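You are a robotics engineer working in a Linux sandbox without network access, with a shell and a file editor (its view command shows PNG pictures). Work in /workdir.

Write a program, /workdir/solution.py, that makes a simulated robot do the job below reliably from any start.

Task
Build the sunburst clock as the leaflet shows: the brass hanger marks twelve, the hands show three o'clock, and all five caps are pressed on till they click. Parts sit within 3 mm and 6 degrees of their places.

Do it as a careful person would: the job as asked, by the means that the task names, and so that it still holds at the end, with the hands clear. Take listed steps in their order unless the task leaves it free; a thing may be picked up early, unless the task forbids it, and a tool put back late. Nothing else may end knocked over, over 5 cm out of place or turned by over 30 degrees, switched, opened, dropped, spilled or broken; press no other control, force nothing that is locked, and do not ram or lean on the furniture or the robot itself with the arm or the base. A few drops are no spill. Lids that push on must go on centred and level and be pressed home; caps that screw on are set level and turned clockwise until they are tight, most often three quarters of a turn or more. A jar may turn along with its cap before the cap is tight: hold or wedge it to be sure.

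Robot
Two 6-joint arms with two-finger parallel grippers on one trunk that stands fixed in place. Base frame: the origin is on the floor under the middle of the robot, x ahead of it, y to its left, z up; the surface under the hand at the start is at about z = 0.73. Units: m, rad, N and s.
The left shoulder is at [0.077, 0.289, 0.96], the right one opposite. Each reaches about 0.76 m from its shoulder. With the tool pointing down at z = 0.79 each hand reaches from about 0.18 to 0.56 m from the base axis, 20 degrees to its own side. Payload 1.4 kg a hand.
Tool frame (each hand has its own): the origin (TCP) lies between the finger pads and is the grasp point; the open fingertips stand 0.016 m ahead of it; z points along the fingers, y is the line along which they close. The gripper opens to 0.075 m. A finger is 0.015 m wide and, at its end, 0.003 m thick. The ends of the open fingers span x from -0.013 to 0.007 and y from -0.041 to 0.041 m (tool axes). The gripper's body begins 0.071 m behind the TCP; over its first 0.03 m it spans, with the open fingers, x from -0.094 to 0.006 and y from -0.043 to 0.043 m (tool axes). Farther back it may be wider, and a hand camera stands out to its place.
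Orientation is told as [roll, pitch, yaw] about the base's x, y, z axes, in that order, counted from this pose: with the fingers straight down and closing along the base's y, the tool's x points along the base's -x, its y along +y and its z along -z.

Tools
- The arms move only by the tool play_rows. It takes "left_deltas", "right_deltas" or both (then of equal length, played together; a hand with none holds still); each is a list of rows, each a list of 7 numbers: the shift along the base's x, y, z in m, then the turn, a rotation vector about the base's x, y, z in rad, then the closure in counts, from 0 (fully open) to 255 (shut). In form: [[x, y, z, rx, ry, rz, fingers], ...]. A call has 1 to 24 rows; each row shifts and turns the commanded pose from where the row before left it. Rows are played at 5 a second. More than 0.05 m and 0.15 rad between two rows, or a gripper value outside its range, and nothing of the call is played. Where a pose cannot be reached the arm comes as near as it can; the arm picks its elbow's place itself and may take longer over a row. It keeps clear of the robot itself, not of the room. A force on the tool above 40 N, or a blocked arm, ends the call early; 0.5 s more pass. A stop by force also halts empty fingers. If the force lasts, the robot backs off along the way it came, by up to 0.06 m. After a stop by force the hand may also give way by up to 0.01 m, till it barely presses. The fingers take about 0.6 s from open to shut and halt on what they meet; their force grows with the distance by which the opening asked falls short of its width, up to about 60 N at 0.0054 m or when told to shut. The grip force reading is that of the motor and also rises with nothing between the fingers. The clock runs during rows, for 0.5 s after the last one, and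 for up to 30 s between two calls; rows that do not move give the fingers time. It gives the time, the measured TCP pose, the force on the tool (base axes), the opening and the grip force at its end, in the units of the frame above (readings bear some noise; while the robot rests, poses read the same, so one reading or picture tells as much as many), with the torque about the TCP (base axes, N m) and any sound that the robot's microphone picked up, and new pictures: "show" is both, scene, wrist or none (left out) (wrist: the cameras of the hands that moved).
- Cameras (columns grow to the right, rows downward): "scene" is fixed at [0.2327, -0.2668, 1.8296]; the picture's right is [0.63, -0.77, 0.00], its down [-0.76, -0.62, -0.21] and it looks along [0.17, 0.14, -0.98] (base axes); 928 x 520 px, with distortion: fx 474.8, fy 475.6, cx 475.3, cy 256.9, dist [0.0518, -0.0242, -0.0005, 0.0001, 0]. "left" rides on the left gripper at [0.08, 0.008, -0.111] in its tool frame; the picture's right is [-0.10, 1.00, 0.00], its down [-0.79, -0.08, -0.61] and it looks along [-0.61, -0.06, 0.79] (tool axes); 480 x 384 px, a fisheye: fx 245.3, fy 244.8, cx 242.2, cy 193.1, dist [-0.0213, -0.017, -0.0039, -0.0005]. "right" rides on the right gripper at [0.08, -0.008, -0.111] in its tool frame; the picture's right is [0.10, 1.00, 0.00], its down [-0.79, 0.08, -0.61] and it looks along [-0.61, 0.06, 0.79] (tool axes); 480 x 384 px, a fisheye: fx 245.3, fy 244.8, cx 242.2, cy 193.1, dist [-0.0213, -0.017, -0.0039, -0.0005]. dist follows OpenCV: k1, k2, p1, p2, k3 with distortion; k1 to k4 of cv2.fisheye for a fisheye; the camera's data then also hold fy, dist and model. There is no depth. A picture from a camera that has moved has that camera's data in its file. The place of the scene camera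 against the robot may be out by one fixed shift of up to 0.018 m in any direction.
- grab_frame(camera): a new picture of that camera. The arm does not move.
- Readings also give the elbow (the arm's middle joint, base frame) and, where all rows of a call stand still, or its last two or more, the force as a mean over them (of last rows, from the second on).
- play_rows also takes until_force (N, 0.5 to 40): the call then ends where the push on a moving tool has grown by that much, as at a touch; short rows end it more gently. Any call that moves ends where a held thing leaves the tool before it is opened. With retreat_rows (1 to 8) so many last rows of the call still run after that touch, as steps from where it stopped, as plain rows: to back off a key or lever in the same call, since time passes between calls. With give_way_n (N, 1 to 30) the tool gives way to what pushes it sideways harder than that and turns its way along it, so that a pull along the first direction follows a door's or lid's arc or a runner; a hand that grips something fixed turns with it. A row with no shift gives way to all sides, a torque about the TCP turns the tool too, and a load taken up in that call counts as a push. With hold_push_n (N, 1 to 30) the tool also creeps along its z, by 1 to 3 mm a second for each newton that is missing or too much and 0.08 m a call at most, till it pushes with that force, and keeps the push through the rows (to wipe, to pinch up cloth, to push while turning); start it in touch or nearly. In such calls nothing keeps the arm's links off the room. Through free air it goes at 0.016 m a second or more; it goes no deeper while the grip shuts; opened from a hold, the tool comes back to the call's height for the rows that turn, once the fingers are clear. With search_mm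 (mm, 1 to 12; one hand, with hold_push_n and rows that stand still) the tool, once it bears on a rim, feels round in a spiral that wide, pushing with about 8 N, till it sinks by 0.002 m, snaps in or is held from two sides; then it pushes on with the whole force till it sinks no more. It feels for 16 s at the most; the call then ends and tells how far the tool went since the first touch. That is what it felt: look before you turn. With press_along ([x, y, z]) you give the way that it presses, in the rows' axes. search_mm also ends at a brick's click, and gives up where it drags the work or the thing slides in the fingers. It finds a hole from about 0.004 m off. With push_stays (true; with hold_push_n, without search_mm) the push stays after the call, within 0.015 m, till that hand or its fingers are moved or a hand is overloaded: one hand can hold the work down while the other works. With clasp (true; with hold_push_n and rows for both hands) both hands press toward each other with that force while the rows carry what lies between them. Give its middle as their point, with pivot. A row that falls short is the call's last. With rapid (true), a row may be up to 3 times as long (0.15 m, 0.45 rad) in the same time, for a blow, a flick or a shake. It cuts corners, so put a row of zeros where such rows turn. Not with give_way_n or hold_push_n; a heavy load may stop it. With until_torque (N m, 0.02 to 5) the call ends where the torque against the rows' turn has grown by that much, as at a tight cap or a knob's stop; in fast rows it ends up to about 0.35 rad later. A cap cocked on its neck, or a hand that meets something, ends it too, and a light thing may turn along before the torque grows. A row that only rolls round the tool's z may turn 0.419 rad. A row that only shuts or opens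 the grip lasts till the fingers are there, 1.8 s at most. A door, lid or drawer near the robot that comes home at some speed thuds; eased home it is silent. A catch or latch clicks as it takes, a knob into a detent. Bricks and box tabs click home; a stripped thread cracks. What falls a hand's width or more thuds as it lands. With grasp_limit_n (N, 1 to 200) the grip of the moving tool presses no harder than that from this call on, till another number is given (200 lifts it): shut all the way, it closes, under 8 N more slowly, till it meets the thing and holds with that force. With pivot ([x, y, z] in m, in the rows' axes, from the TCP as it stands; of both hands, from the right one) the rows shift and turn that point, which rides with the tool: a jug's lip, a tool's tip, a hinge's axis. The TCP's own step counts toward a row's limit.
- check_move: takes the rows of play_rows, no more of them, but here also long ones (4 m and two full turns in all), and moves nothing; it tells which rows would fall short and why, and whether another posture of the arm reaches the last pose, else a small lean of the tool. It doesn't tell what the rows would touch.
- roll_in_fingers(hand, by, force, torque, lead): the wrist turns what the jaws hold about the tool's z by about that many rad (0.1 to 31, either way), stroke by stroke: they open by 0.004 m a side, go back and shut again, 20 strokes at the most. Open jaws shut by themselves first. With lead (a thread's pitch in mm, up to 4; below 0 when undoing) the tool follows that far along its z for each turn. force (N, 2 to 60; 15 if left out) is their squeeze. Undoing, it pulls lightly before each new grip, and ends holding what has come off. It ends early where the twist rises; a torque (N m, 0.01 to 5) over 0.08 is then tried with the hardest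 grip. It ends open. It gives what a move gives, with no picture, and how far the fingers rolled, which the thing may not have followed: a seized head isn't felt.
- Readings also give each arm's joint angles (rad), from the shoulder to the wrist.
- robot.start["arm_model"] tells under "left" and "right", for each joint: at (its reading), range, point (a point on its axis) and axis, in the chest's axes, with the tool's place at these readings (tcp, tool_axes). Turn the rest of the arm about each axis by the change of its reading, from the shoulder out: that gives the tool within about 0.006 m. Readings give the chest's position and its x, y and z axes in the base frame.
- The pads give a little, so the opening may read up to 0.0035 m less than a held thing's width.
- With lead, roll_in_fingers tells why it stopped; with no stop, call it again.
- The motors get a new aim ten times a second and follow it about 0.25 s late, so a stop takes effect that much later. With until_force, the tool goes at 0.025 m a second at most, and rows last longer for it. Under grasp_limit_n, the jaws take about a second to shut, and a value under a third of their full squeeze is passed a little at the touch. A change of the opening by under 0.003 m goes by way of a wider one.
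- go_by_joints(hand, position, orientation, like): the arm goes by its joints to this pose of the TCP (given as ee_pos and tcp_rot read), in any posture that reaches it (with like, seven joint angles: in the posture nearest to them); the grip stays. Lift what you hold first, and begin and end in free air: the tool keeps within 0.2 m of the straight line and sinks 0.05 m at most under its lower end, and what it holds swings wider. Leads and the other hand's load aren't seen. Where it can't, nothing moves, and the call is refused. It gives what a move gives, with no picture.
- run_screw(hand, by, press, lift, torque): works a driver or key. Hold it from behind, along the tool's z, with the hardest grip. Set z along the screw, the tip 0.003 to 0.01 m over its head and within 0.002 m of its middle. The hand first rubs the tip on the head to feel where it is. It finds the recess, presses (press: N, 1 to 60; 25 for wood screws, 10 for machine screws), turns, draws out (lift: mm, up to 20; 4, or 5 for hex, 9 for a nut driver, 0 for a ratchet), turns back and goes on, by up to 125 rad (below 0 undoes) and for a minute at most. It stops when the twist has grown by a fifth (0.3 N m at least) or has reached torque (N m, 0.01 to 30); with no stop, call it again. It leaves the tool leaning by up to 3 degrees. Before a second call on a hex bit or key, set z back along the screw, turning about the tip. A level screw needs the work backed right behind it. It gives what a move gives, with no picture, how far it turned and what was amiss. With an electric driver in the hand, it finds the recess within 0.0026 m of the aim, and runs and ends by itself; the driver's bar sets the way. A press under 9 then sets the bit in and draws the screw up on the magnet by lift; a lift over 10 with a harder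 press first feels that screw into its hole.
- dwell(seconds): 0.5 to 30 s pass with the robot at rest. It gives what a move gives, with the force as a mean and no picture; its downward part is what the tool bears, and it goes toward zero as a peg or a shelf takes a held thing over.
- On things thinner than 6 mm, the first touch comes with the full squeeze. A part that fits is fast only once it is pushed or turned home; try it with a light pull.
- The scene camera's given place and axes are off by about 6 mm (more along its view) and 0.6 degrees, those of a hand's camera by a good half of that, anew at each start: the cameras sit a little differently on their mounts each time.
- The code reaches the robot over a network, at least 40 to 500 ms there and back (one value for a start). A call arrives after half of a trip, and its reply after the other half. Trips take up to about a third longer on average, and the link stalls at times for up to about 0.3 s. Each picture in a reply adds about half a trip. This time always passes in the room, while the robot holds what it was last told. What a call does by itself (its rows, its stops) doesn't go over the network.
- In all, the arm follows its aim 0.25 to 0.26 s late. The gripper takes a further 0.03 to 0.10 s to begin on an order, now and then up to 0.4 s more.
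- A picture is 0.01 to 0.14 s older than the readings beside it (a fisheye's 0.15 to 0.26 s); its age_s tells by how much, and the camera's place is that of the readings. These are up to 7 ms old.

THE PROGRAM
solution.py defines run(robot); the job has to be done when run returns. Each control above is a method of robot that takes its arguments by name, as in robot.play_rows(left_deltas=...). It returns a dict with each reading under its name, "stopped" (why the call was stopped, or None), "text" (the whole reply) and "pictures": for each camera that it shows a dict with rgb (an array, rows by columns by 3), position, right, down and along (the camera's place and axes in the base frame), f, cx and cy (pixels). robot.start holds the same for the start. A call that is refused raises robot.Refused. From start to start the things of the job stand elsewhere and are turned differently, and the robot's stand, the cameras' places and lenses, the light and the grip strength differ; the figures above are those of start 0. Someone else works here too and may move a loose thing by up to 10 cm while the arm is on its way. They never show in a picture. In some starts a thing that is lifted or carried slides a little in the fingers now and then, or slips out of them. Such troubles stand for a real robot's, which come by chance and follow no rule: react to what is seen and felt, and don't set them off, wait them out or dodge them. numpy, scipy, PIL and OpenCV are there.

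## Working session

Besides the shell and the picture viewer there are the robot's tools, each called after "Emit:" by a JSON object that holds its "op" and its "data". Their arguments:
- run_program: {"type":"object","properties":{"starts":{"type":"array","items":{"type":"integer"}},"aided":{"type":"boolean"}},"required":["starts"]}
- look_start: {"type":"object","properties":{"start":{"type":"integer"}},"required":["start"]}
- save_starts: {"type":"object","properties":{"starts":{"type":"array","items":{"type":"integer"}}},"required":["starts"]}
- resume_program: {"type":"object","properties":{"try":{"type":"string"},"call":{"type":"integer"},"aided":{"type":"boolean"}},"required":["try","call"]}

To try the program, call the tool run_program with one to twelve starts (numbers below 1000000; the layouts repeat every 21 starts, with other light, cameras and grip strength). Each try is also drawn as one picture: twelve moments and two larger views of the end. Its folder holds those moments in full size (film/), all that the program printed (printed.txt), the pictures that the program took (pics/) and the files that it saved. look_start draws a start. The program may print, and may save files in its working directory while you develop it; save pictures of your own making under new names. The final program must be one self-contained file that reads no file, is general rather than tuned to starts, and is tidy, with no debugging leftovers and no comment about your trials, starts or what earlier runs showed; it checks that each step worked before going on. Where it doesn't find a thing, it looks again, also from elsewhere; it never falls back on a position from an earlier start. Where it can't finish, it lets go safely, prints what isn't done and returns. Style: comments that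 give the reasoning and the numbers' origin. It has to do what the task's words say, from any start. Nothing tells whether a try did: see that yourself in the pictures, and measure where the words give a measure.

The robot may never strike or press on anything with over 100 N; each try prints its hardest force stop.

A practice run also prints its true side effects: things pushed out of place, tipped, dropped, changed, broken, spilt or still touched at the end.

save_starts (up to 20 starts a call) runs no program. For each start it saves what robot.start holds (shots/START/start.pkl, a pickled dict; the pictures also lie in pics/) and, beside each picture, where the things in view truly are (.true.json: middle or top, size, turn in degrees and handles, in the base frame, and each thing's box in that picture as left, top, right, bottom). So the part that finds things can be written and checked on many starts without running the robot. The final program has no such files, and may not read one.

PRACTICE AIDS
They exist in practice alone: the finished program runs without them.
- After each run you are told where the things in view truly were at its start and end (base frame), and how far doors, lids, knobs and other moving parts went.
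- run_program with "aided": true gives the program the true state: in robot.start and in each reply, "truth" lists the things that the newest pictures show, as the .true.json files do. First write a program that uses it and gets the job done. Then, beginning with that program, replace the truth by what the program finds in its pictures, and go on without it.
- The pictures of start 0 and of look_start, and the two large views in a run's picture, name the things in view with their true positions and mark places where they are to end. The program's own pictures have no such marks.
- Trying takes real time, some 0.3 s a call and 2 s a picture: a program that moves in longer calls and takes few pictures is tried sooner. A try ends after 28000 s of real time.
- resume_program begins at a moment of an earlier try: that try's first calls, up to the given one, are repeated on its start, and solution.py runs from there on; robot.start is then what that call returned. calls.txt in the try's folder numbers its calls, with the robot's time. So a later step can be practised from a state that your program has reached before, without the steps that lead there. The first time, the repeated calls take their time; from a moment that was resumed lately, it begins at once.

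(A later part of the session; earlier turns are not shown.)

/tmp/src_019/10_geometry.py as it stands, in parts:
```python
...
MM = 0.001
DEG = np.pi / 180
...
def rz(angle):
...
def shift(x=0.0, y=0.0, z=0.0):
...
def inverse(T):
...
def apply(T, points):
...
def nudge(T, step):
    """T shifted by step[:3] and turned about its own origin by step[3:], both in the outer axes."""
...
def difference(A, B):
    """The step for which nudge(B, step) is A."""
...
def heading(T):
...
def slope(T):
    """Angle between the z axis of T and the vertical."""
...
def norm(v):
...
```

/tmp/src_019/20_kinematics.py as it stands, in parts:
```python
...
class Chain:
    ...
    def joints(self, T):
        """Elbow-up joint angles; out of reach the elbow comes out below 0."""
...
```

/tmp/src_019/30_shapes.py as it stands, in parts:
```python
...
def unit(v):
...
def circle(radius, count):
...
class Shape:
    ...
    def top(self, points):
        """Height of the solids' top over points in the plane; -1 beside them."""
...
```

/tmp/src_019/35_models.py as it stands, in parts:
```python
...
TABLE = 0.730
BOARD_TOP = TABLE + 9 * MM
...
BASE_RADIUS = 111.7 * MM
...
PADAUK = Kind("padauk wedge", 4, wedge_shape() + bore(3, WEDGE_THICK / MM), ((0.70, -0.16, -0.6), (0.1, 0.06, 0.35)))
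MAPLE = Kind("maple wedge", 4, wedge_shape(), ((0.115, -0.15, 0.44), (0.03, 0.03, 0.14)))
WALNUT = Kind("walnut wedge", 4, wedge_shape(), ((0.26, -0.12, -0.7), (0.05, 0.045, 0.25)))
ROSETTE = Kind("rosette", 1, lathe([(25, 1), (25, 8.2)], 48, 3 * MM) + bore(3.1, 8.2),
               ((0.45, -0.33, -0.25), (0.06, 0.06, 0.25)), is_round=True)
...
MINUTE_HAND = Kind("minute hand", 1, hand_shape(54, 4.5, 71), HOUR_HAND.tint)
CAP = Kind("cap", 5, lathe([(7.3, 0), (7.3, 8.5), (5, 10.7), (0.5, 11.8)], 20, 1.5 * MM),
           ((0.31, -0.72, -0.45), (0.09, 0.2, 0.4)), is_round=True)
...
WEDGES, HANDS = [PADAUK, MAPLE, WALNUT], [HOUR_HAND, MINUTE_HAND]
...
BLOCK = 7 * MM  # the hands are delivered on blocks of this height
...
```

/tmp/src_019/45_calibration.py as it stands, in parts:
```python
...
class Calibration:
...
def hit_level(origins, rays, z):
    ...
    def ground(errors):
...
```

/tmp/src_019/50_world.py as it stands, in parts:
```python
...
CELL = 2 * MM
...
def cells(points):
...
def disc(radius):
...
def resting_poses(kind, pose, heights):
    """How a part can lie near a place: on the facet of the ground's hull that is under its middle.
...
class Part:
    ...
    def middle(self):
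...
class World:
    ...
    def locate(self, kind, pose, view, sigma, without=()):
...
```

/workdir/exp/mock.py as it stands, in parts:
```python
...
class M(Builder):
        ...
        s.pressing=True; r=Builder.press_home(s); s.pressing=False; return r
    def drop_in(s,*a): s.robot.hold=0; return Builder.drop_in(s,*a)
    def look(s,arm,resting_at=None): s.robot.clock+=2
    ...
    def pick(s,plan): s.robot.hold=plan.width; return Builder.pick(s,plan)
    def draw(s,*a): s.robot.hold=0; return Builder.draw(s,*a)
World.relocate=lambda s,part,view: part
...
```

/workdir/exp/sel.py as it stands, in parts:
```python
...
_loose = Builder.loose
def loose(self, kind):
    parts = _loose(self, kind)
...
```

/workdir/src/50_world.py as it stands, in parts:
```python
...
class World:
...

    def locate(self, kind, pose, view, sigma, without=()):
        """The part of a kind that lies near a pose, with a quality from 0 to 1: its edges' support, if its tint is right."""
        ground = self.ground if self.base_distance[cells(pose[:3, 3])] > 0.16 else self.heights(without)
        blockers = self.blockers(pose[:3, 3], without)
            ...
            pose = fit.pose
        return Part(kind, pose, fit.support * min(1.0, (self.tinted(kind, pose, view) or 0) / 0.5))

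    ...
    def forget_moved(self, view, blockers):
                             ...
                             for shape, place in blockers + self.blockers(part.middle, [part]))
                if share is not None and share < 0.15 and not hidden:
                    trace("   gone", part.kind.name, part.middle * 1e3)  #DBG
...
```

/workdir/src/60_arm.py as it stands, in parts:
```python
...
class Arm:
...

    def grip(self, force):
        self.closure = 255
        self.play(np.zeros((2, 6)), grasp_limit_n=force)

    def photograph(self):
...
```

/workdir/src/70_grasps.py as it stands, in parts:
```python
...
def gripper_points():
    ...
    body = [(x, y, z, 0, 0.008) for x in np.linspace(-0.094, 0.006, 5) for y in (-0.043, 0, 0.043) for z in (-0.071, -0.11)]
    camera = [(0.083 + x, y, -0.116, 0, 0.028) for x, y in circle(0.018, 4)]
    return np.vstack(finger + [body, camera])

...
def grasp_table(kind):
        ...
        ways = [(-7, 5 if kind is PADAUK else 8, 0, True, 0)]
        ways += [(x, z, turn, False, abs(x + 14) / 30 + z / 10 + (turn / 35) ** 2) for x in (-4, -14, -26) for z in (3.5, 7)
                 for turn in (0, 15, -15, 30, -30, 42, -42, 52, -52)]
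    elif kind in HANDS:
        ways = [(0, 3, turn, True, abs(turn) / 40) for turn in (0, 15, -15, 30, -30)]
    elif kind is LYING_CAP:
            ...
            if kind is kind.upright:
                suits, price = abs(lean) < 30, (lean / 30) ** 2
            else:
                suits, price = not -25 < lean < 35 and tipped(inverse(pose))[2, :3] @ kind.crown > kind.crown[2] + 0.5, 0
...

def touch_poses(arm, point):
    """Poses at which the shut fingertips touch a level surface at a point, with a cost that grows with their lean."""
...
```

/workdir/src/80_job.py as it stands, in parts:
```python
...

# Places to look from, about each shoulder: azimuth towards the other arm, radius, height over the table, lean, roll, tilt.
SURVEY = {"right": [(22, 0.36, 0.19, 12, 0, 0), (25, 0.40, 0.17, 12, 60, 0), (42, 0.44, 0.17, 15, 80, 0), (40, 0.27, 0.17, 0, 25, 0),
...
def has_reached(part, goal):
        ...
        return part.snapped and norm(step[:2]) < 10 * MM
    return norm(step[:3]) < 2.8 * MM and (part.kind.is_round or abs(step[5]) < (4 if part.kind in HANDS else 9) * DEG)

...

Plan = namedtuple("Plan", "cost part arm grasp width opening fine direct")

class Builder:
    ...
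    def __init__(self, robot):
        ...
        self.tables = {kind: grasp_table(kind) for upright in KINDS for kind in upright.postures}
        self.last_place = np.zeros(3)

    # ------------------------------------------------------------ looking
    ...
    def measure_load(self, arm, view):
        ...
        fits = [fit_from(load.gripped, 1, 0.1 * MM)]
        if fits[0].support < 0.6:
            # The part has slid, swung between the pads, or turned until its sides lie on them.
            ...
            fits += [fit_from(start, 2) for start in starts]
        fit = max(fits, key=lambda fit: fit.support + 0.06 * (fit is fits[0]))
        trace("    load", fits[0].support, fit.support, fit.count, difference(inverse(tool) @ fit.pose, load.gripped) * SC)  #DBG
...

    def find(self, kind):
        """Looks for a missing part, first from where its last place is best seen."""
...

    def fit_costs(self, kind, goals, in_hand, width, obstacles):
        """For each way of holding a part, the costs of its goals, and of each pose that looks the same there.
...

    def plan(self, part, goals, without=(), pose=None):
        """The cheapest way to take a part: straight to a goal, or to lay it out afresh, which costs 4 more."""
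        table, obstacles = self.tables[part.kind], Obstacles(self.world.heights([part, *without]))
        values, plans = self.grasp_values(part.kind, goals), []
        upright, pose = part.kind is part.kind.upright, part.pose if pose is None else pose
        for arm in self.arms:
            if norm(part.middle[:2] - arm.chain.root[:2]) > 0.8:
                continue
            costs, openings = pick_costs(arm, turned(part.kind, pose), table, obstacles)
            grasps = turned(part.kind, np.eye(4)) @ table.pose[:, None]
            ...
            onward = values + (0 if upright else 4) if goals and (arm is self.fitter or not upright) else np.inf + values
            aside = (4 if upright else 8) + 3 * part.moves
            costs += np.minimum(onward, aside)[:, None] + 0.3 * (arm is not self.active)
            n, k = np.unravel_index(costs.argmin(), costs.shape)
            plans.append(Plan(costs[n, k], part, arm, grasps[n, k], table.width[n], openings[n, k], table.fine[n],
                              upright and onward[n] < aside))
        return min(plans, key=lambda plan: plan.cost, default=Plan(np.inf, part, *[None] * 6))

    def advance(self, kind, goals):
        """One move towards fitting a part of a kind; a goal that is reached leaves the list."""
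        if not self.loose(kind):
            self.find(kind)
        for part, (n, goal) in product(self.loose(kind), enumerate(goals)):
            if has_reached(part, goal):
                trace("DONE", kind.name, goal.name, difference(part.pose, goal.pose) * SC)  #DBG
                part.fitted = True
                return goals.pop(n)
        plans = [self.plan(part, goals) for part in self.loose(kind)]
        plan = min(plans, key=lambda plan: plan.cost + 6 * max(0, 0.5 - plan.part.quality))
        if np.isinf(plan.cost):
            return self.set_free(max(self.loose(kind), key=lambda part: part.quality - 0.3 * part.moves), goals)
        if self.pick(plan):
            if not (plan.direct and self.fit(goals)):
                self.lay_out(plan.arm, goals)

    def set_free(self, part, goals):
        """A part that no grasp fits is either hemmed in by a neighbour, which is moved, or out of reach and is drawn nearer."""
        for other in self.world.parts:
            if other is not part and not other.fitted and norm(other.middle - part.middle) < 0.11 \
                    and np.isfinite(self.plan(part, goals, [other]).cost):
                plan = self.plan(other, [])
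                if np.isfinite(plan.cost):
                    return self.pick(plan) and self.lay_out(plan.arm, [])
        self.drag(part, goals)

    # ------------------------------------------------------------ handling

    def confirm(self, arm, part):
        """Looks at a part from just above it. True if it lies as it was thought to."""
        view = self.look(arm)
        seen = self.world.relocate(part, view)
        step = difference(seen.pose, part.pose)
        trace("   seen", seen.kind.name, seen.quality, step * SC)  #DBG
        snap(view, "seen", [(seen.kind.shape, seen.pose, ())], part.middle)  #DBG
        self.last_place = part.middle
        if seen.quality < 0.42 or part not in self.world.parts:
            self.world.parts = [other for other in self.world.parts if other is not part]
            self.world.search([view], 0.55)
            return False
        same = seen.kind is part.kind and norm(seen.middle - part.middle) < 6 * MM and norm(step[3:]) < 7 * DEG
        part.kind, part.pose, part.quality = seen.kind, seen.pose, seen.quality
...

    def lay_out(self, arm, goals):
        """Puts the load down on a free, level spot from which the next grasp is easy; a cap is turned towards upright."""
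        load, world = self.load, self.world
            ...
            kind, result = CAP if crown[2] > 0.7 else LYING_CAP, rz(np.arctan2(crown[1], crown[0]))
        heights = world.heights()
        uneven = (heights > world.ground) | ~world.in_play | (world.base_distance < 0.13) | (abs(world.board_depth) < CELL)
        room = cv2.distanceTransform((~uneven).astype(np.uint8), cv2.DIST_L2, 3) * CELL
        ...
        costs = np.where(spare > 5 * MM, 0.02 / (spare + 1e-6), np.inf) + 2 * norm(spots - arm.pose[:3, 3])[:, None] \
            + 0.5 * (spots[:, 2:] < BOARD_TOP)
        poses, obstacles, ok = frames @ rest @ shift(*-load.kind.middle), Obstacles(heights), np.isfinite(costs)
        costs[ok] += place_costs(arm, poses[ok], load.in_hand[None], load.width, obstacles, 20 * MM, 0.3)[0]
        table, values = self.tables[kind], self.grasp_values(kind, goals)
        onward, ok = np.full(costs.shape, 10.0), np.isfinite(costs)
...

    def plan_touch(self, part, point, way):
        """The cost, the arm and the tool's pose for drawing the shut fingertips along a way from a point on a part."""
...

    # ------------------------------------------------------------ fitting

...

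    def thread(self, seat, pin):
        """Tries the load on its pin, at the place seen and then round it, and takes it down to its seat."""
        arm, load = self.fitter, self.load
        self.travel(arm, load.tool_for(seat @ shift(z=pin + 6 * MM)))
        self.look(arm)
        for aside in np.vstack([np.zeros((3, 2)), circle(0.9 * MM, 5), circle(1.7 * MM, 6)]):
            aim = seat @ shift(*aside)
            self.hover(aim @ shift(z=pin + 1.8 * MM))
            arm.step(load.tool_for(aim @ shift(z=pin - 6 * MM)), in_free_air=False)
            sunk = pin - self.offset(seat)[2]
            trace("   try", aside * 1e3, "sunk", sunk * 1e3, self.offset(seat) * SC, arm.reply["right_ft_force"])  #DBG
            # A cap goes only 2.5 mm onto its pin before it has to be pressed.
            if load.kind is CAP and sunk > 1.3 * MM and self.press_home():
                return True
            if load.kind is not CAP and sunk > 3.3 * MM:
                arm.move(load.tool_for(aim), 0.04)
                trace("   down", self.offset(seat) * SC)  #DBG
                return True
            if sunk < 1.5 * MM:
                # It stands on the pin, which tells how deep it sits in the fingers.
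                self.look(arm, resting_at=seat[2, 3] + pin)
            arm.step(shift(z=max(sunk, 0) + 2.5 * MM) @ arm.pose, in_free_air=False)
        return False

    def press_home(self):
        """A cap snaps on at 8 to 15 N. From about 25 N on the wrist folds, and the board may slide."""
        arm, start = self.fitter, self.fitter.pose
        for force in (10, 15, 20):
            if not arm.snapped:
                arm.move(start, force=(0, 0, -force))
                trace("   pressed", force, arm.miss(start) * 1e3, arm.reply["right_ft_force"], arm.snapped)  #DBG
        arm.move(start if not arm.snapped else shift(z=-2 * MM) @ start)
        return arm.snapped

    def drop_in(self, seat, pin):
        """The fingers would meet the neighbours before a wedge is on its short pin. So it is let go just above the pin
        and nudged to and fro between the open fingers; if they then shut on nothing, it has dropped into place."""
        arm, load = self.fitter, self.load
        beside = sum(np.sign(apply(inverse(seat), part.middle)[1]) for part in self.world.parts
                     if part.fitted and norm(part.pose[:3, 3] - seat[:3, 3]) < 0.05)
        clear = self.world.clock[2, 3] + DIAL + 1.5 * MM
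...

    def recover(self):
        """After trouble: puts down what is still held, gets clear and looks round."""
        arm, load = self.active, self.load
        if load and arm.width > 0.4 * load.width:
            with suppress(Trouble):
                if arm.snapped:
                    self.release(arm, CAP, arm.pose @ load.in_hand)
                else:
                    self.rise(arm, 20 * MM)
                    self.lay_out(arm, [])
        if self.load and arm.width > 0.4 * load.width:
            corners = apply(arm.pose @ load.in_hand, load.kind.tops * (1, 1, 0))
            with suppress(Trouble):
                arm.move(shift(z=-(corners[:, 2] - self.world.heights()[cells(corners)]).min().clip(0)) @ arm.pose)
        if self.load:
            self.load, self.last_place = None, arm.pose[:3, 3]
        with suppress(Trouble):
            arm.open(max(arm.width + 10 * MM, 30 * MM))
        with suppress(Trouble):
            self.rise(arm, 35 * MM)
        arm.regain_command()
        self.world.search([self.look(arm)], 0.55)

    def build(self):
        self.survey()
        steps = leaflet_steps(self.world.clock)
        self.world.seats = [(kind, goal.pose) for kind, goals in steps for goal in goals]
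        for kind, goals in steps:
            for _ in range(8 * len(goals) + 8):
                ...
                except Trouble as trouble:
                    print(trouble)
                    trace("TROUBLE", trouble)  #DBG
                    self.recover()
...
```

View /workdir/view/m.png

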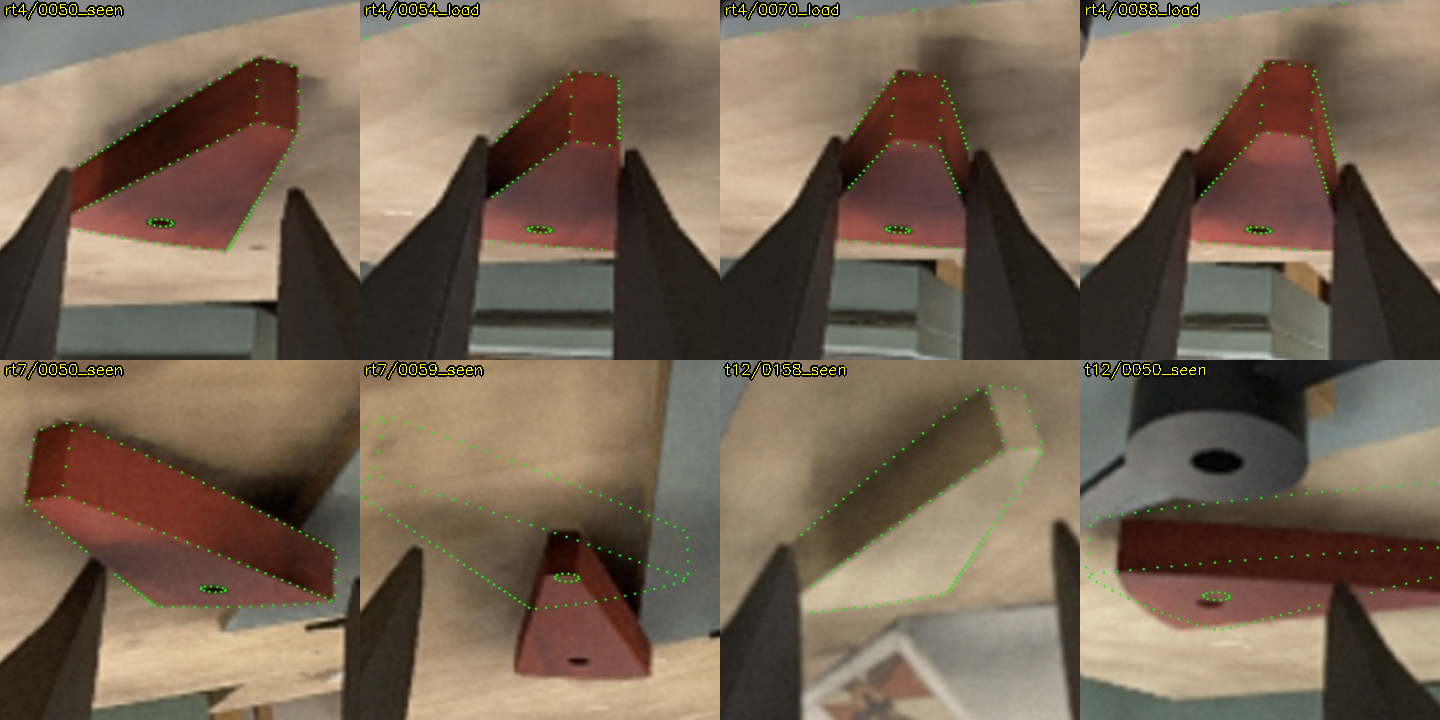

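```bash
cd /workdir && cp -r src /tmp/src_019
cd exp && cat > e20.py <<'E'
from ed import *
# --- seeing
sub(W,'''    def locate(self, kind, pose, view, sigma, without=()):
        """The part of a kind that lies near a pose, with a quality from 0 to 1: its edges' support, if its tint is right."""''',
'''    def locate(self, kind, pose, view, sigma, without=()):
        """The part of a kind that lies near a pose, with a quality from 0 to 1: its edges' support, if its tint is right.
        Seen at a slant a top may gleam in any colour, so the tint counts little for a part that is known already."""''')
sub(W,'''        return Part(kind, pose, fit.support * min(1.0, (self.tinted(kind, pose, view) or 0) / 0.5))''',
'''        known = any(part in self.parts for part in without)
        return Part(kind, pose, fit.support * np.clip((self.tinted(kind, pose, view) or 0) / 0.5, 0.8 * known, 1))''')
sub(W,'''                if share is not None and share < 0.15 and not hidden:''',
'''                if share is not None and share < 0.15 and not hidden and self.locate(part.kind, part.pose, view, 2.5 * MM, [part]).quality < 0.4:''')
# --- arm
sub(A,'''    def grip(self, force):
        self.closure = 255''','''    def grip(self, force):
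        # The leads are taken back first, or the joints would creep on by millimetres as the fingers shake them.
        self.send(self.chain.joints(self.reading)[None] + self.lead(0))
        self.closure = 255''')
# --- grasps
sub(R,'''    camera = [(0.083 + x, y, -0.116, 0, 0.028) for x, y in circle(0.018, 4)]
    return np.vstack(finger + [body, camera])''','''    camera = [(0.083 + x, y, -0.116, 0, 0.028) for x, y in np.vstack([circle(0.02, 8), (0, 0)])]
    bracket = [(x, y, -0.1, 0, 0.02) for x in (0.025, 0.045) for y in (-0.012, 0.012)]
    return np.vstack(finger + [body, camera, bracket])''')
sub(R,'''        ways += [(x, z, turn, False, abs(x + 14) / 30 + z / 10 + (turn / 35) ** 2) for x in (-4, -14, -26) for z in (3.5, 7)
                 for turn in (0, 15, -15, 30, -30, 42, -42, 52, -52)]''','''        # Gripped askew by 30 degrees, a wedge jams between the pads' slanted edges and is squeezed out.
        ways += [(x, z, turn, False, abs(x + 12) / 30 + z / 10 + (turn / 16) ** 2) for x in (5, -4, -14, -26) for z in (3.5, 7)
                 for turn in (0, 10, -10, 20, -20)]''')
sub(R,'''        ways = [(0, 3, turn, True, abs(turn) / 40) for turn in (0, 15, -15, 30, -30)]''',
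'''        # Turned further than 30 degrees the fingers come over the blade, which is 2 mm high.
        ways = [(0, 3 if abs(turn) < 40 else 4.5, turn, abs(turn) < 40, abs(turn) / 40) for turn in range(-75, 91, 15)]''')
sub(R,'''                suits, price = abs(lean) < 30, (lean / 30) ** 2
''','''                # A shallow grip, or one that has to press, holds only with the fingers nearly upright.
                most = 15 if fine and kind in (MAPLE, WALNUT, CAP) else 30
                suits, price = abs(lean) <= most, (lean / 30) ** 2 + 1.5 * (abs(lean) == most)
''')
between(R,'def touch_poses(arm, point):','    lean, roll','''def shoves(kind):
    """Ways to shove a part, in its frame: the point of its outline that is pushed, the direction, and a step of 5 mm."""
    ways = [(kind.middle, shift(*step)) for step in circle(5 * MM, 16)]
    # Pushed near one end, a wedge turns about the other.
    ways += [(np.array([x, 0]), shift(pivot) @ rz(sign * 5 * MM / (x - pivot)) @ shift(-pivot))
             for x, pivot in np.array([(-42, 17), (8, -60)]) * MM for sign in (1, -1) if kind in WEDGES]
    for start, step in ways:
        direction = unit(apply(step, np.r_[start, 0])[:2] - start)
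        line = start - np.arange(80)[:, None] * MM * direction
        yield line[kind.shape.top(line) > 0][-1], direction, step


def touch_poses(arm, point):
    """Poses at which the shut fingertips touch a level surface at a point, with a cost that grows with their lean."""
''')
E
cat ed.py; grep -n "def top" -A14 ../src/30_shapes.py; cat ../src/20_kinematics.py | sed -n 25,54p
```

```text
def sub(path,a,b,n=1):
    s=open(path).read(); assert s.count(a)>=1,(path,a[:60]); open(path,'w').write(s.replace(a,b,n))
def between(path,a,b,new):
    s=open(path).read(); i=s.index(a); j=s.index(b,i); open(path,'w').write(s[:i]+new+s[j:])
G,KI,SH,M,V,C,W,A,R,J=['/workdir/src/'+n+'.py' for n in '10_geometry 20_kinematics 30_shapes 35_models 40_vision 45_calibration 50_world 60_arm 70_grasps 80_job'.split()]
37:    def top(self, points):
38-        """Height of the solids' top over points in the plane; -1 beside them."""
39-        result = np.full(len(points), -1.0)
40-        for planes in self.planes:
41-            up = planes[:, 2] > 0
42-            z = -(points @ planes[:, :2].T + planes[:, 3]) / np.where(up, planes[:, 2], planes[:, 2] - 1e-9)
43-            top = z[:, up].min(1)
44-            result = np.where(top >= z[:, ~up].max(1), np.maximum(top, result), result)
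45-        return result
46-
47-    def hides(self, eye, points):
48-        """Which points lie behind a solid as seen from the eye; the last 1 mm of each ray is left out."""
49-        hidden = np.zeros(len(points), bool)
50-        rays = points - eye
51-        end = 1 - MM / norm(rays)
        spare = np.array(model["range"])[real] - np.array(model["at"])[real, None]
        half = np.diff(spare)[:, 0] / 2
        self.low = np.r_[-2.0, at[1], 0.0, at[3], -half[4:]] + spare[:, 0] * [0, 1, 0, 1, 0, 0]
        self.high = np.r_[2.0, at[1:4] + spare[1:4, 1], half[4:]]

    def pose(self, q):
        q = np.moveaxis(q, -1, 0)
        T = shift(*self.root) @ rz(q[0]) @ shift(self.offset)
        for angle, length in zip(q[1:4], self.links):
            T = T @ ry(angle) @ shift(z=length)
        return T @ rx(q[4]) @ rz(q[5]) @ shift(*self.tcp)

    def joints(self, T):
        """Elbow-up joint angles; out of reach the elbow comes out below 0."""
        wrist = apply(T, -self.tcp) - self.root
        azimuth = np.arctan2(wrist[..., 1], wrist[..., 0])
        R = rz(-azimuth) @ T
        pitch = np.arctan2(R[..., 0, 2], R[..., 2, 2]) % (2 * np.pi)
        a, b, c = self.links
        r = np.hypot(wrist[..., 0], wrist[..., 1]) - self.offset - c * np.sin(pitch)
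        z = wrist[..., 2] - c * np.cos(pitch)
        cosine = (r * r + z * z - a * a - b * b) / (2 * a * b)
        elbow = np.where(cosine > 1, 1 - cosine, np.arccos(np.clip(cosine, -1, 1)))
        shoulder = np.arctan2(r, z) - np.arctan2(b * np.sin(elbow), a + b * np.cos(elbow))
        return np.stack([azimuth, shoulder, elbow, pitch - shoulder - elbow,
                         -np.arcsin(np.clip(R[..., 1, 2], -1, 1)), np.arctan2(R[..., 1, 0], R[..., 1, 1])], -1)

    def margin(self, q):
        """Least distance of a joint from its limits; the elbow is kept a further 0.2 rad off the stretched arm."""
        return np.minimum(q - self.low - [0, 0, 0.2, 0, 0, 0], self.high - q).min(-1)
```

```bash
cd /workdir/exp && cat >> e20.py <<'E'
# --- job
sub(J,'''    return norm(step[:3]) < 2.8 * MM and (part.kind.is_round or abs(step[5]) < (4 if part.kind in HANDS else 9) * DEG)''',
'''    # A picture tells a place to about 2 mm along its line of sight.
    return max(norm(step[:2]), abs(step[2])) < 3 * MM and (part.kind.is_round or abs(step[5]) < (4 if part.kind in HANDS else 9) * DEG)''')
sub(J,'''"cost part arm grasp width opening fine direct")''','''"cost part arm grasp width opening fine direct risk")''')
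between(J,'''        if fits[0].support < 0.6:''','''        fit = max(fits, key''','''        # A cap mirrors what lies under it: its edges are faint, and they don't tell its tilt.
        if fits[0].support < (0.35 if load.kind.upright is CAP else 0.6):
            # The part has slid, swung between the pads, or turned until its sides lie on them.
            upward = inverse(load.gripped)[:3, :3].T[:, 2]
            turns = [(0, a, 0) for a in (-20, -10, 10, 20)] + [upward * a for a in (-24, -12, 12, 24)]
            starts = [load.in_hand, load.gripped]
            starts += [TIP @ nudge(np.eye(4), np.r_[0, 0, 0, turn] * DEG) @ inverse(TIP) @ load.gripped
                       for turn in turns if load.kind.upright is not CAP]
            fits += [fit_from(start, 2) for start in starts]
''')
between(J,'''    def find(self, kind):''','''    def loose(''','''    def find(self, kind, most=None):
        """Looks for a missing part from so many places at the most, first from where its last place is best seen."""
        places = [(arm, about_shoulder(arm, *place)) for arm in self.arms for place in SURVEY[arm.side]]

        def remoteness(item):
            camera = item[1] @ item[0].calibration.mount
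            return norm(hit_level(camera[:3, 3], camera[:3, 2] - 0.4 * camera[:3, 1], BOARD_TOP) - self.last_place)

        places.sort(key=remoteness)
        views, missing = [], self.world.missing(kind)
        for arm, place in (places[:3] + sorted(places[3:], key=lambda item: item[0] is not places[2][0]))[:most]:
            self.travel(arm, place)
            views.append(self.look(arm))
            self.world.search(views[-1:], 0.55)
            if self.world.missing(kind) < missing:
                return
        self.world.search(views, 0.35)

    def find_again(self, kind, view):
        """A part has slipped or has been moved; unknown, it could get in the way."""
        missing = self.world.missing(kind)
        self.world.search([view], 0.55)
        if self.world.missing(kind) == missing > 0:
            self.find(kind, 3)

''')
sub(J,'''            aside = (4 if upright else 8) + 3 * part.moves
            costs += np.minimum(onward, aside)[:, None] + 0.3 * (arm is not self.active)
            n, k = np.unravel_index(costs.argmin(), costs.shape)
            plans.append(Plan(costs[n, k], part, arm, grasps[n, k], table.width[n], openings[n, k], table.fine[n],
                              upright and onward[n] < aside))
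        return min(plans, key=lambda plan: plan.cost, default=Plan(np.inf, part, *[None] * 6))''',
'''            aside = (4 if upright else 8) + 3 * part.moves
            total = costs + np.minimum(onward, aside)[:, None] + 0.3 * (arm is not self.active)
            n, k = np.unravel_index(total.argmin(), total.shape)
            plans.append(Plan(total[n, k], part, arm, grasps[n, k], table.width[n], openings[n, k], table.fine[n],
                              upright and onward[n] < aside, costs[n, k]))
        return min(plans, key=lambda plan: plan.cost, default=Plan(np.inf, part, *[None] * 6, np.inf))''')
sub(J,'''    def plan(self, part, goals, without=(), pose=None):
        """The cheapest way to take a part: straight to a goal, or to lay it out afresh, which costs 4 more."""''',
'''    def plan(self, part, goals, without=()):
        """The cheapest way to take a part: straight to a goal, or to lay it out afresh, which costs 4 more.
        The cost of the picking alone is its risk."""''')
sub(J,'''        upright, pose = part.kind is part.kind.upright, part.pose if pose is None else pose
        for arm in self.arms:
            if norm(part.middle[:2] - arm.chain.root[:2]) > 0.8:
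                continue
            costs, openings = pick_costs(arm, turned(part.kind, pose), table, obstacles)''',
'''        upright = part.kind is part.kind.upright
        for arm in self.near(part):
            costs, openings = pick_costs(arm, turned(part.kind, part.pose), table, obstacles)''')
sub(J,'''    def fit_costs(''','''    def near(self, part):
        return [arm for arm in self.arms if norm(part.middle[:2] - arm.chain.root[:2]) < 0.8]

    def fit_costs(''')
between(J,'''    def advance(''','''    # ------------------------------------------------------------ handling''','''    def advance(self, kind, goals):
        """One move towards fitting a part of a kind; a goal that is reached leaves the list."""
        if not self.loose(kind):
            self.find(kind)
        if not self.loose(kind):
            raise Trouble(f"no loose {kind.name} is to be seen")
        for part, (n, goal) in product(self.loose(kind), enumerate(goals)):
            if has_reached(part, goal):
                trace("DONE", kind.name, goal.name, difference(part.pose, goal.pose) * SC)  #DBG
                part.fitted = True
                return goals.pop(n)
        # A part that has gone astray on the clock comes first, and one that was seen poorly comes last.
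        plan = min((self.plan(part, goals) for part in self.loose(kind)), key=lambda plan: min(plan.cost, 30)
                   + 6 * max(0, 0.5 - plan.part.quality) - 8 * (self.world.base_distance[cells(plan.part.middle)] < BASE_RADIUS))
        if plan.risk > 6 and self.set_free(plan):
            return
        if np.isinf(plan.cost):
            plan.part.quality *= 0.7
            self.find(kind, 2)
            raise Trouble(f"the {kind.name} is out of reach")
        if self.pick(plan) and not (plan.direct and self.fit(goals)):
            self.lay_out(plan.arm, goals)

    def set_free(self, plan):
        """A part that no safe grasp fits is either hemmed in by a neighbour, which is moved, or is shoved to a better place."""
        part = plan.part
        for other in self.world.parts:
            if other is not part and not other.fitted and other.kind not in HANDS and other.moves < 2 \\
                    and norm(other.middle - part.middle) < 0.17 and self.plan(part, [], [other]).risk < 5:
                clearing = self.plan(other, [])
                if clearing.risk < 5:
                    if self.pick(clearing):
                        self.lay_out(clearing.arm, [], part)
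                    return True
        return (part.kind not in HANDS or np.isinf(plan.risk)) and self.shove(part, plan.risk)

''')
sub(J,'''            self.world.parts = [other for other in self.world.parts if other is not part]
            self.world.search([view], 0.55)
            return False''','''            self.world.parts = [other for other in self.world.parts if other is not part]
            if not any(other.kind is part.kind and other not in known for other in self.world.parts):
                self.find_again(part.kind.upright, view)
            return False''')
sub(J,'''        """Looks at a part from just above it. True if it lies as it was thought to."""
''','''        """Looks at a part from just above it. True if it lies as it was thought to."""
        known = list(self.world.parts)
''')
sub(J,'''    def lay_out(self, arm, goals):
        """Puts the load down on a free, level spot from which the next grasp is easy; a cap is turned towards upright."""''',
'''    def lay_out(self, arm, goals, clear_of=None):
        """Puts the load down on a free, level spot from which the next grasp is easy; a cap is turned towards upright."""''')
sub(J,'''        heights = world.heights()
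        uneven =''','''        # If the part has rolled in the fingers, one of them may reach below it.
        rest = shift(z=max(0, 2 * MM - lowest_point(load.tool_for(rest), load.width + 8 * MM))) @ rest
        heights = world.heights()
        uneven =''')
sub(J,'''            + 0.5 * (spots[:, 2:] < BOARD_TOP)
''','''            + 0.5 * (spots[:, 2:] < BOARD_TOP)
        if clear_of:
            costs += 5 * (norm(spots - clear_of.middle) < 0.22)[:, None]
''')
between(J,'''    def plan_touch(''','''    # ------------------------------------------------------------ fitting''','''    def shove(self, part, risk):
        """Slides or turns a part with the shut fingertips, to where it is safer to grip, or else nearer. False if nothing helps."""
        kind, heights = part.kind, self.world.heights([part])
        obstacles, level = Obstacles(heights), shift(*part.pose[:2, 3]) @ rz(heading(part.pose))
        underside = apply(inverse(level) @ part.pose, kind.tops[::3] * (1, 1, 0))

        def badness(pose, risk):
            return min(risk, 15) + 40 * min(norm(apply(pose, np.r_[kind.middle, 0])[:2] - arm.chain.root[:2]) for arm in self.arms)

        options = []
        for contact, direction, step in shoves(kind):
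            frames = level @ np.array([np.linalg.matrix_power(step, n) for n in range(16)])
            points = apply(frames, underside)
            # It may slide on over a step that it already rests on, but not up a new one.
            free = (heights[cells(points)] < np.maximum(points[..., 2], heights[cells(points[0])].max()) + MM).all(1)
            last = np.cumprod(free).sum() - 1
            for n in range(last, 2, -4):
                pose = (resting_poses(kind, frames[n], heights) or [frames[n]])[0]
                after = min(pick_costs(arm, turned(kind, pose), self.tables[kind], obstacles)[0].min() for arm in self.near(part))
                # After a shove that failed, chance has a say, so that another one is tried.
                gain = badness(part.pose, risk) - badness(pose, after) - 2 * len(part.tried) * self.chance.random()
                options += [(gain, frames[:n + 1], contact, direction)] * bool(after < risk - 1 or np.isinf(risk))
        for gain, frames, contact, direction in sorted(options, key=lambda option: -option[0]):
            # Behind a far edge the leaning fingers come to rest on that edge, and hook it.
            for behind, arm in product((11 * MM, 6 * MM), self.near(part)):
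                tips = apply(frames, np.r_[contact - behind * direction, 0][None])[:, 0]
                tips[:, 2] = max(part.pose[2, 3], self.world.ground[cells(tips)].max() - MM) + max(kind.height - 11 * MM, 0)
                tools, costs = touch_poses(arm, tips[0])
                paths = shift(*(tips - tips[0]).T)[:, None] @ tools
                ends = shift(z=2.5 * MM) @ paths[::-max(len(tips) // 2, 1)]
                ends = np.concatenate([ends, shift(z=2.5 * MM) @ paths[:1]])
                costs = costs + (effort(arm, ends, 10 * MM) + np.where(obstacles.room(ends, 0.0) > 0, 0, np.inf)).max(0)
                if np.isfinite(costs.min()):
                    trace("SHOVE", kind.name, part.middle * 1e3, arm.side, "risk", risk, "gain", gain, difference(frames[-1], frames[0])[[0, 1, 5]] * SC[[0, 1, 5]], behind * 1e3, "lean", 180 - slope(tools[costs.argmin()]) / DEG, costs.min())  #DBG
                    self.push_along(arm, part, paths[:, costs.argmin()], frames[-1] @ inverse(frames[0]))
                    return True
        return False

    def push_along(self, arm, part, path, motion):
        before = part.pose
        self.travel(arm, shift(z=19 * MM) @ path[0])
        arm.grip(20)
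        if not self.confirm(arm, part):
            return
        path, before = shift(*(part.pose - before)[:2, 3]) @ path, part.pose
        part.tried.append((arm, inverse(part.pose) @ path[0]))
        arm.settle(shift(z=15 * MM) @ path[0], 2 * MM, 4 * MM, 2)
        arm.follow(arm.line(arm.pose, path[0]), arm.joints(path), speed=0.035)
        # Where the fingers bear on the part or the table, friction holds the soft arm back.
        for pull in (1.5, 3):
            behind = arm.miss(path[-1]) * (1, 1, 0)
            trace("   behind", arm.miss(path[-1]) * 1e3)  #DBG
            if norm(behind) > 7 * MM:
                arm.move(path[-1], 0.035, pull * unit(behind))
        # The fingers back away, so as not to take the part along as they rise.
        arm.move(arm.raised(shift(*4 * MM * unit(path[-2, :3, 3] - path[-1, :3, 3])) @ arm.pose, arm.pose[2, 3] + 25 * MM))
        part.pose = motion @ part.pose
        arm.open(50 * MM)
        self.confirm(arm, part)
        if part in self.world.parts and norm(part.pose[:2, 3] - before[:2, 3]) + 0.03 * abs(heading(inverse(before) @ part.pose)) > 0.012:
            part.tried = []

''')
sub(J,'''        self.last_place = np.zeros(3)
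''','''        self.last_place, self.chance = np.zeros(3), np.random.default_rng(0)
''')
between(J,'''    def thread(self''','''    def drop_in(''','''    def thread(self, seat, pin):
        """Tries the load on its pin, at the place seen and then round it, and takes it down to its seat."""
        arm, load = self.fitter, self.load
        # A picture leaves open how deep a cap sits in the fingers, and so where its hole is. Its rim is set on the pin first.
        first = shift(*4 * MM * (load.kind is CAP) * load.tool_for(seat)[:3, 1]) @ seat
        self.travel(arm, load.tool_for(first @ shift(z=pin + 7 * MM)))
        self.look(arm)
        if load.kind is CAP:
            arm.settle(load.tool_for(first @ shift(z=pin + 4 * MM)), 1.2 * MM, 2 * MM, 2)
            self.back_off(seat, pin, min(self.lower(first, pin), 0))
        for aside in np.vstack([np.zeros((4, 2)), circle(0.9 * MM, 4), circle(1.6 * MM, 5)]):
            aim = seat @ shift(*aside)
            self.hover(aim @ shift(z=pin + 2.3 * MM))
            sunk = self.lower(aim, pin)
            # A cap goes only 2.5 mm onto its pin before it has to be pressed.
            if load.kind is CAP and sunk > 1.2 * MM and self.press_home():
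                return True
            if load.kind is not CAP and sunk > 3.3 * MM:
                arm.move(load.tool_for(aim), 0.04)
                trace("   down", self.offset(seat) * SC)  #DBG
                return True
            self.back_off(seat, pin, sunk)
        return False

    def lower(self, aim, pin):
        """Sets the load down with about 2 N, and tells how far below the pin's top it has got."""
        self.fitter.step(self.load.tool_for(aim @ shift(z=pin - 6 * MM)), in_free_air=False)
        trace("   try sunk", (pin - self.offset(aim)[2]) * 1e3, self.offset(aim) * SC, self.fitter.reply["right_ft_force"])  #DBG
        return pin - self.offset(aim)[2]

    def back_off(self, seat, pin, sunk):
        """Lifts the load off the pin. If it stood on top, that tells how deep it sits in the fingers."""
        if sunk < 1.2 * MM:
            self.look(self.fitter, resting_at=seat[2, 3] + pin)
        self.fitter.step(shift(z=max(sunk, 0) + 3.5 * MM) @ self.fitter.pose, in_free_air=False)

    def press_home(self):
        """A cap snaps on at 8 to 15 N. From about 25 N on the wrist folds, and the board may slide."""
        arm, start = self.fitter, self.fitter.pose
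        for force in (10, 15, 20):
            if not arm.snapped:
                arm.move(start, force=(0, 0, -force))
                trace("   pressed", force, arm.miss(start) * 1e3, arm.reply["right_ft_force"], arm.snapped)  #DBG
        # The cap may have slid up in the fingers, and a light pull would take it off again.
        arm.move(start, force=(0, 0, -4 * arm.snapped))
        return arm.snapped

''')
between(J,'''    def recover(self):''','''    def build(''','''    def recover(self):
        """After trouble: puts down what is still held, gets clear and looks round."""
        arm, load = self.active, self.load
        arm.regain_command()
        if load and arm.width > 0.4 * load.width and not arm.snapped:
            with suppress(Trouble):
                self.rise(arm, 20 * MM)
            with suppress(Trouble):
                self.lay_out(arm, [])
        if self.load and arm.width > 0.4 * load.width:
            corners = apply(arm.pose @ load.in_hand, load.kind.tops * (1, 1, 0))
            with suppress(Trouble):
                arm.move(shift(z=-(corners[:, 2] - self.world.heights()[cells(corners)]).min().clip(0)) @ arm.pose)
                self.release(arm, load.kind, arm.pose @ load.in_hand)
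        lost, self.load = self.load, None
        with suppress(Trouble):
            arm.open(max(arm.width + 10 * MM, 30 * MM))
        if lost:
            self.last_place = arm.pose[:3, 3]
        with suppress(Trouble):
            self.rise(arm, 35 * MM)
        with suppress(Trouble):
            arm.regain_command()
            view = self.look(arm)
            if lost:
                self.find_again(lost.kind.upright, view)

''')
sub(J,'''                    print(trouble)
''','''                    print(str(trouble)[:90])
''')
E
python e20.py && sed -i "s/    def draw(s,\*a): s.robot.hold=0; return Builder.draw(s,\*a)/    def push_along(s,*a): s.robot.hold=0; r=Builder.push_along(s,*a); p=a[1]; p.pose=resting_poses(p.kind,p.pose,s.world.heights([p]))[0]; return r/; s/'DRAG'/'SHOVE'/g" mock.py && cd .. && exp/build.sh exp/dbg.py && cd exp && for g in "2 4 5 7" "10 12 16 18 19"; do OMP_NUM_THREADS=1 timeout 550 python mock.py $g > /tmp/m_${g:0:1}.txt 2>&1 & done; wait; cat /tmp/m_2.txt /tmp/m_1.txt | cut -c1-260
```

```text
SHOVE maple wedge [ 663. -454.  736.] right risk 7.39 gain 4.4 [-11.   0.  39.] 11.0 lean 30.0 0.94
2 calls 498 clock 1355 cpu 6  r1F r1F r1F l10L r1F r1F r3F l5L r1FS r8L r1F r1F l5L r1F r5L r1F r6L r1F r1F r4F r4L r4L r1F l5L r1F r2F r1F r3F l5L l4L r1F
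SHOVE walnut wedge [666. -23. 736.] right risk inf gain 2.26 [-13.  32.   0.] 11.0 lean 40.0 1.49
SHOVE walnut wedge [654.   9. 737.] left risk 12.97 gain 8.47 [16. 12. 73.] 11.0 lean 50.0 2.37
SHOVE rosette [ 649. -143.  734.] right risk inf gain 11.98 [ 21. -51.   0.] 11.0 lean 25.0 0.85
4 calls 532 clock 1469 cpu 7  r1F r1F l6L r1F r8L r1F r1F r1F r3F l5L r2F r1F r1F l5L r1FSS l8L r3F l5L l4L r1F l5L r1F l5L r1F l5L r2FS r7L r1F r2F r4F l5L r1F
SHOVE maple wedge [ 687. -550.  737.] right risk inf gain 3.46 [-11.   6. -44.] 11.0 lean 50.0 2.78
SHOVE maple wedge [ 668. -539.  740.] right risk 12.41 gain 7.66 [ 8. 75.  0.] 11.0 lean 40.0 1.49
SHOVE cap [ 672. -112.  737.] right risk 9.53 gain 7.55 [-21. -51.   0.] 11.0 lean 40.0 1.33
5 calls 531 clock 1469 cpu 7  r1F r1F r2F r6L r1F r1F r4F l8L r1FSS r9L r3F r1F r2F l5L r1F l5L r2F r1F l5L l4L r1F l5L r1F l10L r5L r1F r1F r2F r6L r1FS r7L r1F
7 calls 483 clock 1298 cpu 6  r1F r1F l5L r1F r10L r1F r1F r2F r1F r5L r2F r1F r1F r1F l5L r3F r1F r2F l5L l4L l4L r1F r4L r1F r7L r1F r2F r6L r1F r4L r1F
SHOVE padauk wedge [683.  26. 737.] right risk inf gain 11.62 [-14.  74.   0.] 11.0 lean 55.0 2.4
SHOVE lying cap [659. -88. 737.] right risk inf gain 12.76 [-3. 35.  0.] 11.0 lean 35.0 1.07
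10 calls 533 clock 1444 cpu 7  r1F r1F r1FS l9L r1F r1F r3F l5L r1F r5L r1F r1F r1F r1F l5L r2F r4L r4L r1F l5L r1F r5L r4L r1F r8L r4L r1F r2F r3F r7L r1FS r10L r4L r1F
SHOVE padauk wedge [ 664. -570.  736.] right risk 8.93 gain 4.32 [ 3. 55.  0.] 11.0 lean 35.0 1.15
SHOVE maple wedge [677.  50. 737.] right risk 8.44 gain 4.35 [-9. -4. 34.] 11.0 lean 55.0 2.49
SHOVE walnut wedge [ 653. -433.  739.] right risk 6.46 gain 8.11 [-54.  52.   0.] 11.0 lean 25.0 0.68
12 calls 508 clock 1375 cpu 7  r1F r1F l5L r1FS r9L r1F r1F r5L r1F r5L r1FS l9L r1F r1F r1F r1FS r2F r1F r4L r4L r1F l5L r1F r5L r1F r6L r1F r1F r3F r6L r1F
SHOVE maple wedge [682.  67. 737.] right risk 7.43 gain 6.09 [-9. 74.  0.] 11.0 lean 55.0 8.67
SHOVE maple wedge [ 681. -591.  737.] right risk inf gain 10.71 [-8. 75.  0.] 6.0 lean 45.0 7.45
16 calls 552 clock 1536 cpu 7  r1F r1F r1F l5L r1F l5L r1F r7L r1FS l7L r2FS r10L r1F r1F r1F r2F l6L r2F r4L r4L r1F l5L r1F l5L r1F l6L r2F r1F r2F r4F r13L r4L r4L r1F
18 calls 423 clock 1136 cpu 5  r1F r1F r2F l7L r1F r1F r1F r2F r6L r1F r1F r1F r1F r7L r1F r1F r1F r3F r4L r4L r1F r2F r1F r2F r5L r1F
SHOVE walnut wedge [ 643. -238.  740.] right risk inf gain 14.6 [-12.   6. -49.] 11.0 lean 25.0 0.65
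SHOVE rosette [ 739. -446.  733.] right risk inf gain 14.83 [-55.  -0.   0.] 11.0 lean 55.0 8.65
SHOVE upturned cap [668.  14. 736.] right risk 7.0 gain 6.63 [-0. 75.  0.] 11.0 lean 50.0 1.95
19 calls 527 clock 1436 cpu 7  r1F r1F r3F r5L r1F r1F r1F l5L r1F r6L r1F r1F l5L r1F l5L r1FS r5L r1F r1F l5L r1F r6L r1F r7L r1FS r6L r1F r2F r4FS l6L r5L r1F
```

```bash
cd /workdir/exp && cat > mc.py <<'E'
import sys; A=sys.argv[1:]; sys.argv=sys.argv[:1]
from mock import *
rng=np.random.default_rng(int(A[0])); import collections; C=collections.Counter()
def tr(*a):
    if a[0] in('PICK','SHOVE'): SEQ.append(a[0][0]+a[1][0])
S.trace=tr
for t in range(int(A[1])):
    n=rng.choice(list(WW)); r=Rb(rp.load(f'/workdir/runs/007_start{n}',False)[0][2]); 
    for p in r.start['pictures'].values(): p['rgb']=None
    B=M(r); B.n=n; B.robot=r; r.B=B; B.survey(); W=B.world
    kind=[PADAUK,MAPLE,WALNUT,ROSETTE,CAP,MINUTE_HAND][rng.choice(6,p=[.2,.2,.2,.15,.15,.1])]; part=B.loose(kind)[0]; H=W.heights([part])
    while True:
        xy=rng.uniform((.25,-.66),(.75,.3)); rr=min(norm(xy-a.chain.root[:2]) for a in B.arms)
        T=shift(*xy)@rz(rng.uniform(0,7))@shift(*-part.kind.middle); pts=apply(T,part.kind.tops)
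        if (rr<.69 if kind not in HANDS else rr<.65) and (rr>.6 or rng.random()<.15) and (cv2.dilate(H-W.ground,disc(.004))[cells(pts)]<1e-4).all() and W.in_play[cells(pts)].all() and W.base_distance[cells(pts)].min()>.13: break
    part.pose=resting_poses(part.kind,T,W.ground)[0]
    if kind in HANDS: part.pose=shift(z=BLOCK)@part.pose
    B.loose=lambda k:[part]; B.find=lambda *a:None; goals=[g for k,g in leaflet_steps(W.clock) if k is kind][0]; SEQ=[]; T0=part.pose; done=False
    pk=B.pick
    def pick(plan):
        global done
        if plan.part is part: done=plan.risk; raise StopIteration
        return pk(plan)
    B.pick=pick
    for i in range(8):
        try: B.advance(kind,goals)
        except StopIteration: break
        except Trouble as e: SEQ.append('T')
    C[(bool(done),len(SEQ))]+=1
    if not done or len(SEQ)>3 or done>8: print(n,kind.name,xy*1e3,'r %d'%(rr*1e3),'yaw %d'%(heading(T0)/DEG),done and round(done,1),SEQ,part.middle*1e3,flush=True)
print(sorted(C.items()))
E
for g in 1 2; do OMP_NUM_THREADS=1 timeout 560 python mc.py $g 130 > /tmp/mc_$g.txt 2>&1 & done; wait; cat /tmp/mc_1.txt /tmp/mc_2.txt | cut -c1-200
```

```text
10 padauk wedge [713. 116.] r 678 yaw 173 False ['Sp', 'Sp', 'Sp', 'Sp', 'Sp', 'Sp', 'T', 'T'] [774. 131. 737.]
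18 padauk wedge [732. 155.] r 687 yaw -77 False ['Sp', 'T', 'T', 'T', 'T', 'T', 'T', 'T'] [735. 170. 737.]
[((False, 8), 2), ((True, 0), 80), ((True, 1), 45), ((True, 2), 3)]
5 rosette [696. -71.] r 676 yaw -27 False ['Sr', 'Sr', 'Sr', 'Sr', 'Sr', 'Sr', 'Sr', 'Sr'] [650. -87. 734.]
10 rosette [714.  93.] r 685 yaw 5 False ['Sr', 'Sr', 'Sr', 'Sr', 'T', 'T', 'T', 'T'] [732.  45. 734.]
18 rosette [737. 165.] r 689 yaw -39 False ['T', 'T', 'T', 'T', 'T', 'T', 'T', 'T'] [737. 165. 734.]
[((False, 8), 3), ((True, 0), 84), ((True, 1), 40), ((True, 2), 3)]
```

```bash
cd /workdir/exp && cat > e21.py <<'E'
from ed import *
sub(R,'''    """Ways to shove a part, in its frame: the point of its outline that is pushed, the direction, and a step of 5 mm."""
    ways = [(kind.middle, shift(*step)) for step in circle(5 * MM, 16)]''','''    """Ways to shove a part, in its frame: the point of its outline that is pushed, the direction, and its poses at every 5 mm."""
    ways = [(kind.middle, shift(*step), 27) for step in circle(5 * MM, 16)]''')
sub(R,'''shift(-pivot))
             for x''','''shift(-pivot), 16)
             for x''')
sub(R,"    for start, step in ways:","    for start, step, count in ways:")
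sub(R,"[-1], direction, step","[-1], direction, np.array([np.linalg.matrix_power(step, n) for n in range(count)])")
sub(J,'''        for contact, direction, step in shoves(kind):
            frames = level @ np.array([np.linalg.matrix_power(step, n) for n in range(16)])''','''        for contact, direction, poses in shoves(kind):
            frames = level @ poses''')
sub(J,"badness(pose, after) - 2 *","badness(pose, after) - 0.15 * n - 2 *")
sub(J,'''            for behind, arm in product((11 * MM, 6 * MM), self.near(part)):''','''            for (behind, resting), arm in product(np.array([(11, 2.5), (6, 5)]) * MM, self.near(part)):''')
sub(J,'''                ends = shift(z=2.5 * MM) @ paths[::-max(len(tips) // 2, 1)]
                ends = np.concatenate([ends, shift(z=2.5 * MM) @ paths[:1]])
''','''                ends = shift(z=resting) @ paths[np.linspace(0, len(tips) - 1, len(tips) // 4 + 2).astype(int)]
''')
E
python e21.py; cd .. && exp/build.sh exp/dbg.py && cd exp; for g in 1 2; do OMP_NUM_THREADS=1 timeout 560 python mc.py $g 130 > /tmp/mc_$g.txt 2>&1 & done; wait; cat /tmp/mc_1.txt /tmp/mc_2.txt | cut -c1-200
```

```text
10 padauk wedge [713. 116.] r 678 yaw 173 False ['Sp', 'Sp', 'Sp', 'Sp', 'T', 'T', 'T', 'T'] [754. 130. 737.]
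18 padauk wedge [732. 155.] r 687 yaw -77 False ['Sp', 'Sp', 'Sp', 'T', 'T', 'T', 'T', 'T'] [728. 173. 749.]
[((False, 8), 2), ((True, 0), 80), ((True, 1), 46), ((True, 2), 2)]
5 rosette [696. -71.] r 676 yaw -27 False ['Sr', 'Sr', 'Sr', 'Sr', 'Sr', 'Sr', 'Sr', 'Sr'] [664. -81. 734.]
18 rosette [737. 165.] r 689 yaw -39 False ['T', 'T', 'T', 'T', 'T', 'T', 'T', 'T'] [737. 165. 734.]
16 padauk wedge [ 634. -517.] r 613 yaw 78 8.4 ['Sp'] [ 622. -575.  746.]
[((False, 8), 2), ((True, 0), 84), ((True, 1), 42), ((True, 2), 2)]
```

```bash
cd /workdir/exp && cat > mc2.py <<'E'
import sys; A=sys.argv[1:]; sys.argv=sys.argv[:1]
from mock import *
ims=[]
for n,name,x,y,yaw in [(10,'padauk wedge',.713,.116,173),(18,'rosette',.737,.165,0),(5,'rosette',.696,-.071,0)]:
    r=Rb(rp.load(f'/workdir/runs/007_start{n}',False)[0][2]); B=M(r); B.n=n; B.robot=r; r.B=B; B.survey(); W=B.world
    part=B.loose(K[name])[0]; part.pose=resting_poses(part.kind,shift(x,y)@rz(yaw*DEG)@shift(*-part.kind.middle),W.ground)[0]
    H=W.heights(); im=cv2.applyColorMap((np.clip((H-TABLE)/.06,0,1)*255).astype(np.uint8),cv2.COLORMAP_JET); im[~W.in_play]//=2
    cv2.circle(im,(int((y+.88)/CELL),int((x-.12)/CELL)),28,(255,255,255),1); ims.append(im[120:360,150:620][::-1,::-1])
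cv2.imwrite('/workdir/view/m.png',cv2.resize(np.vstack(ims),None,fx=1.5,fy=1.5))
E
python mc2.py
```

```text
(no output)
```

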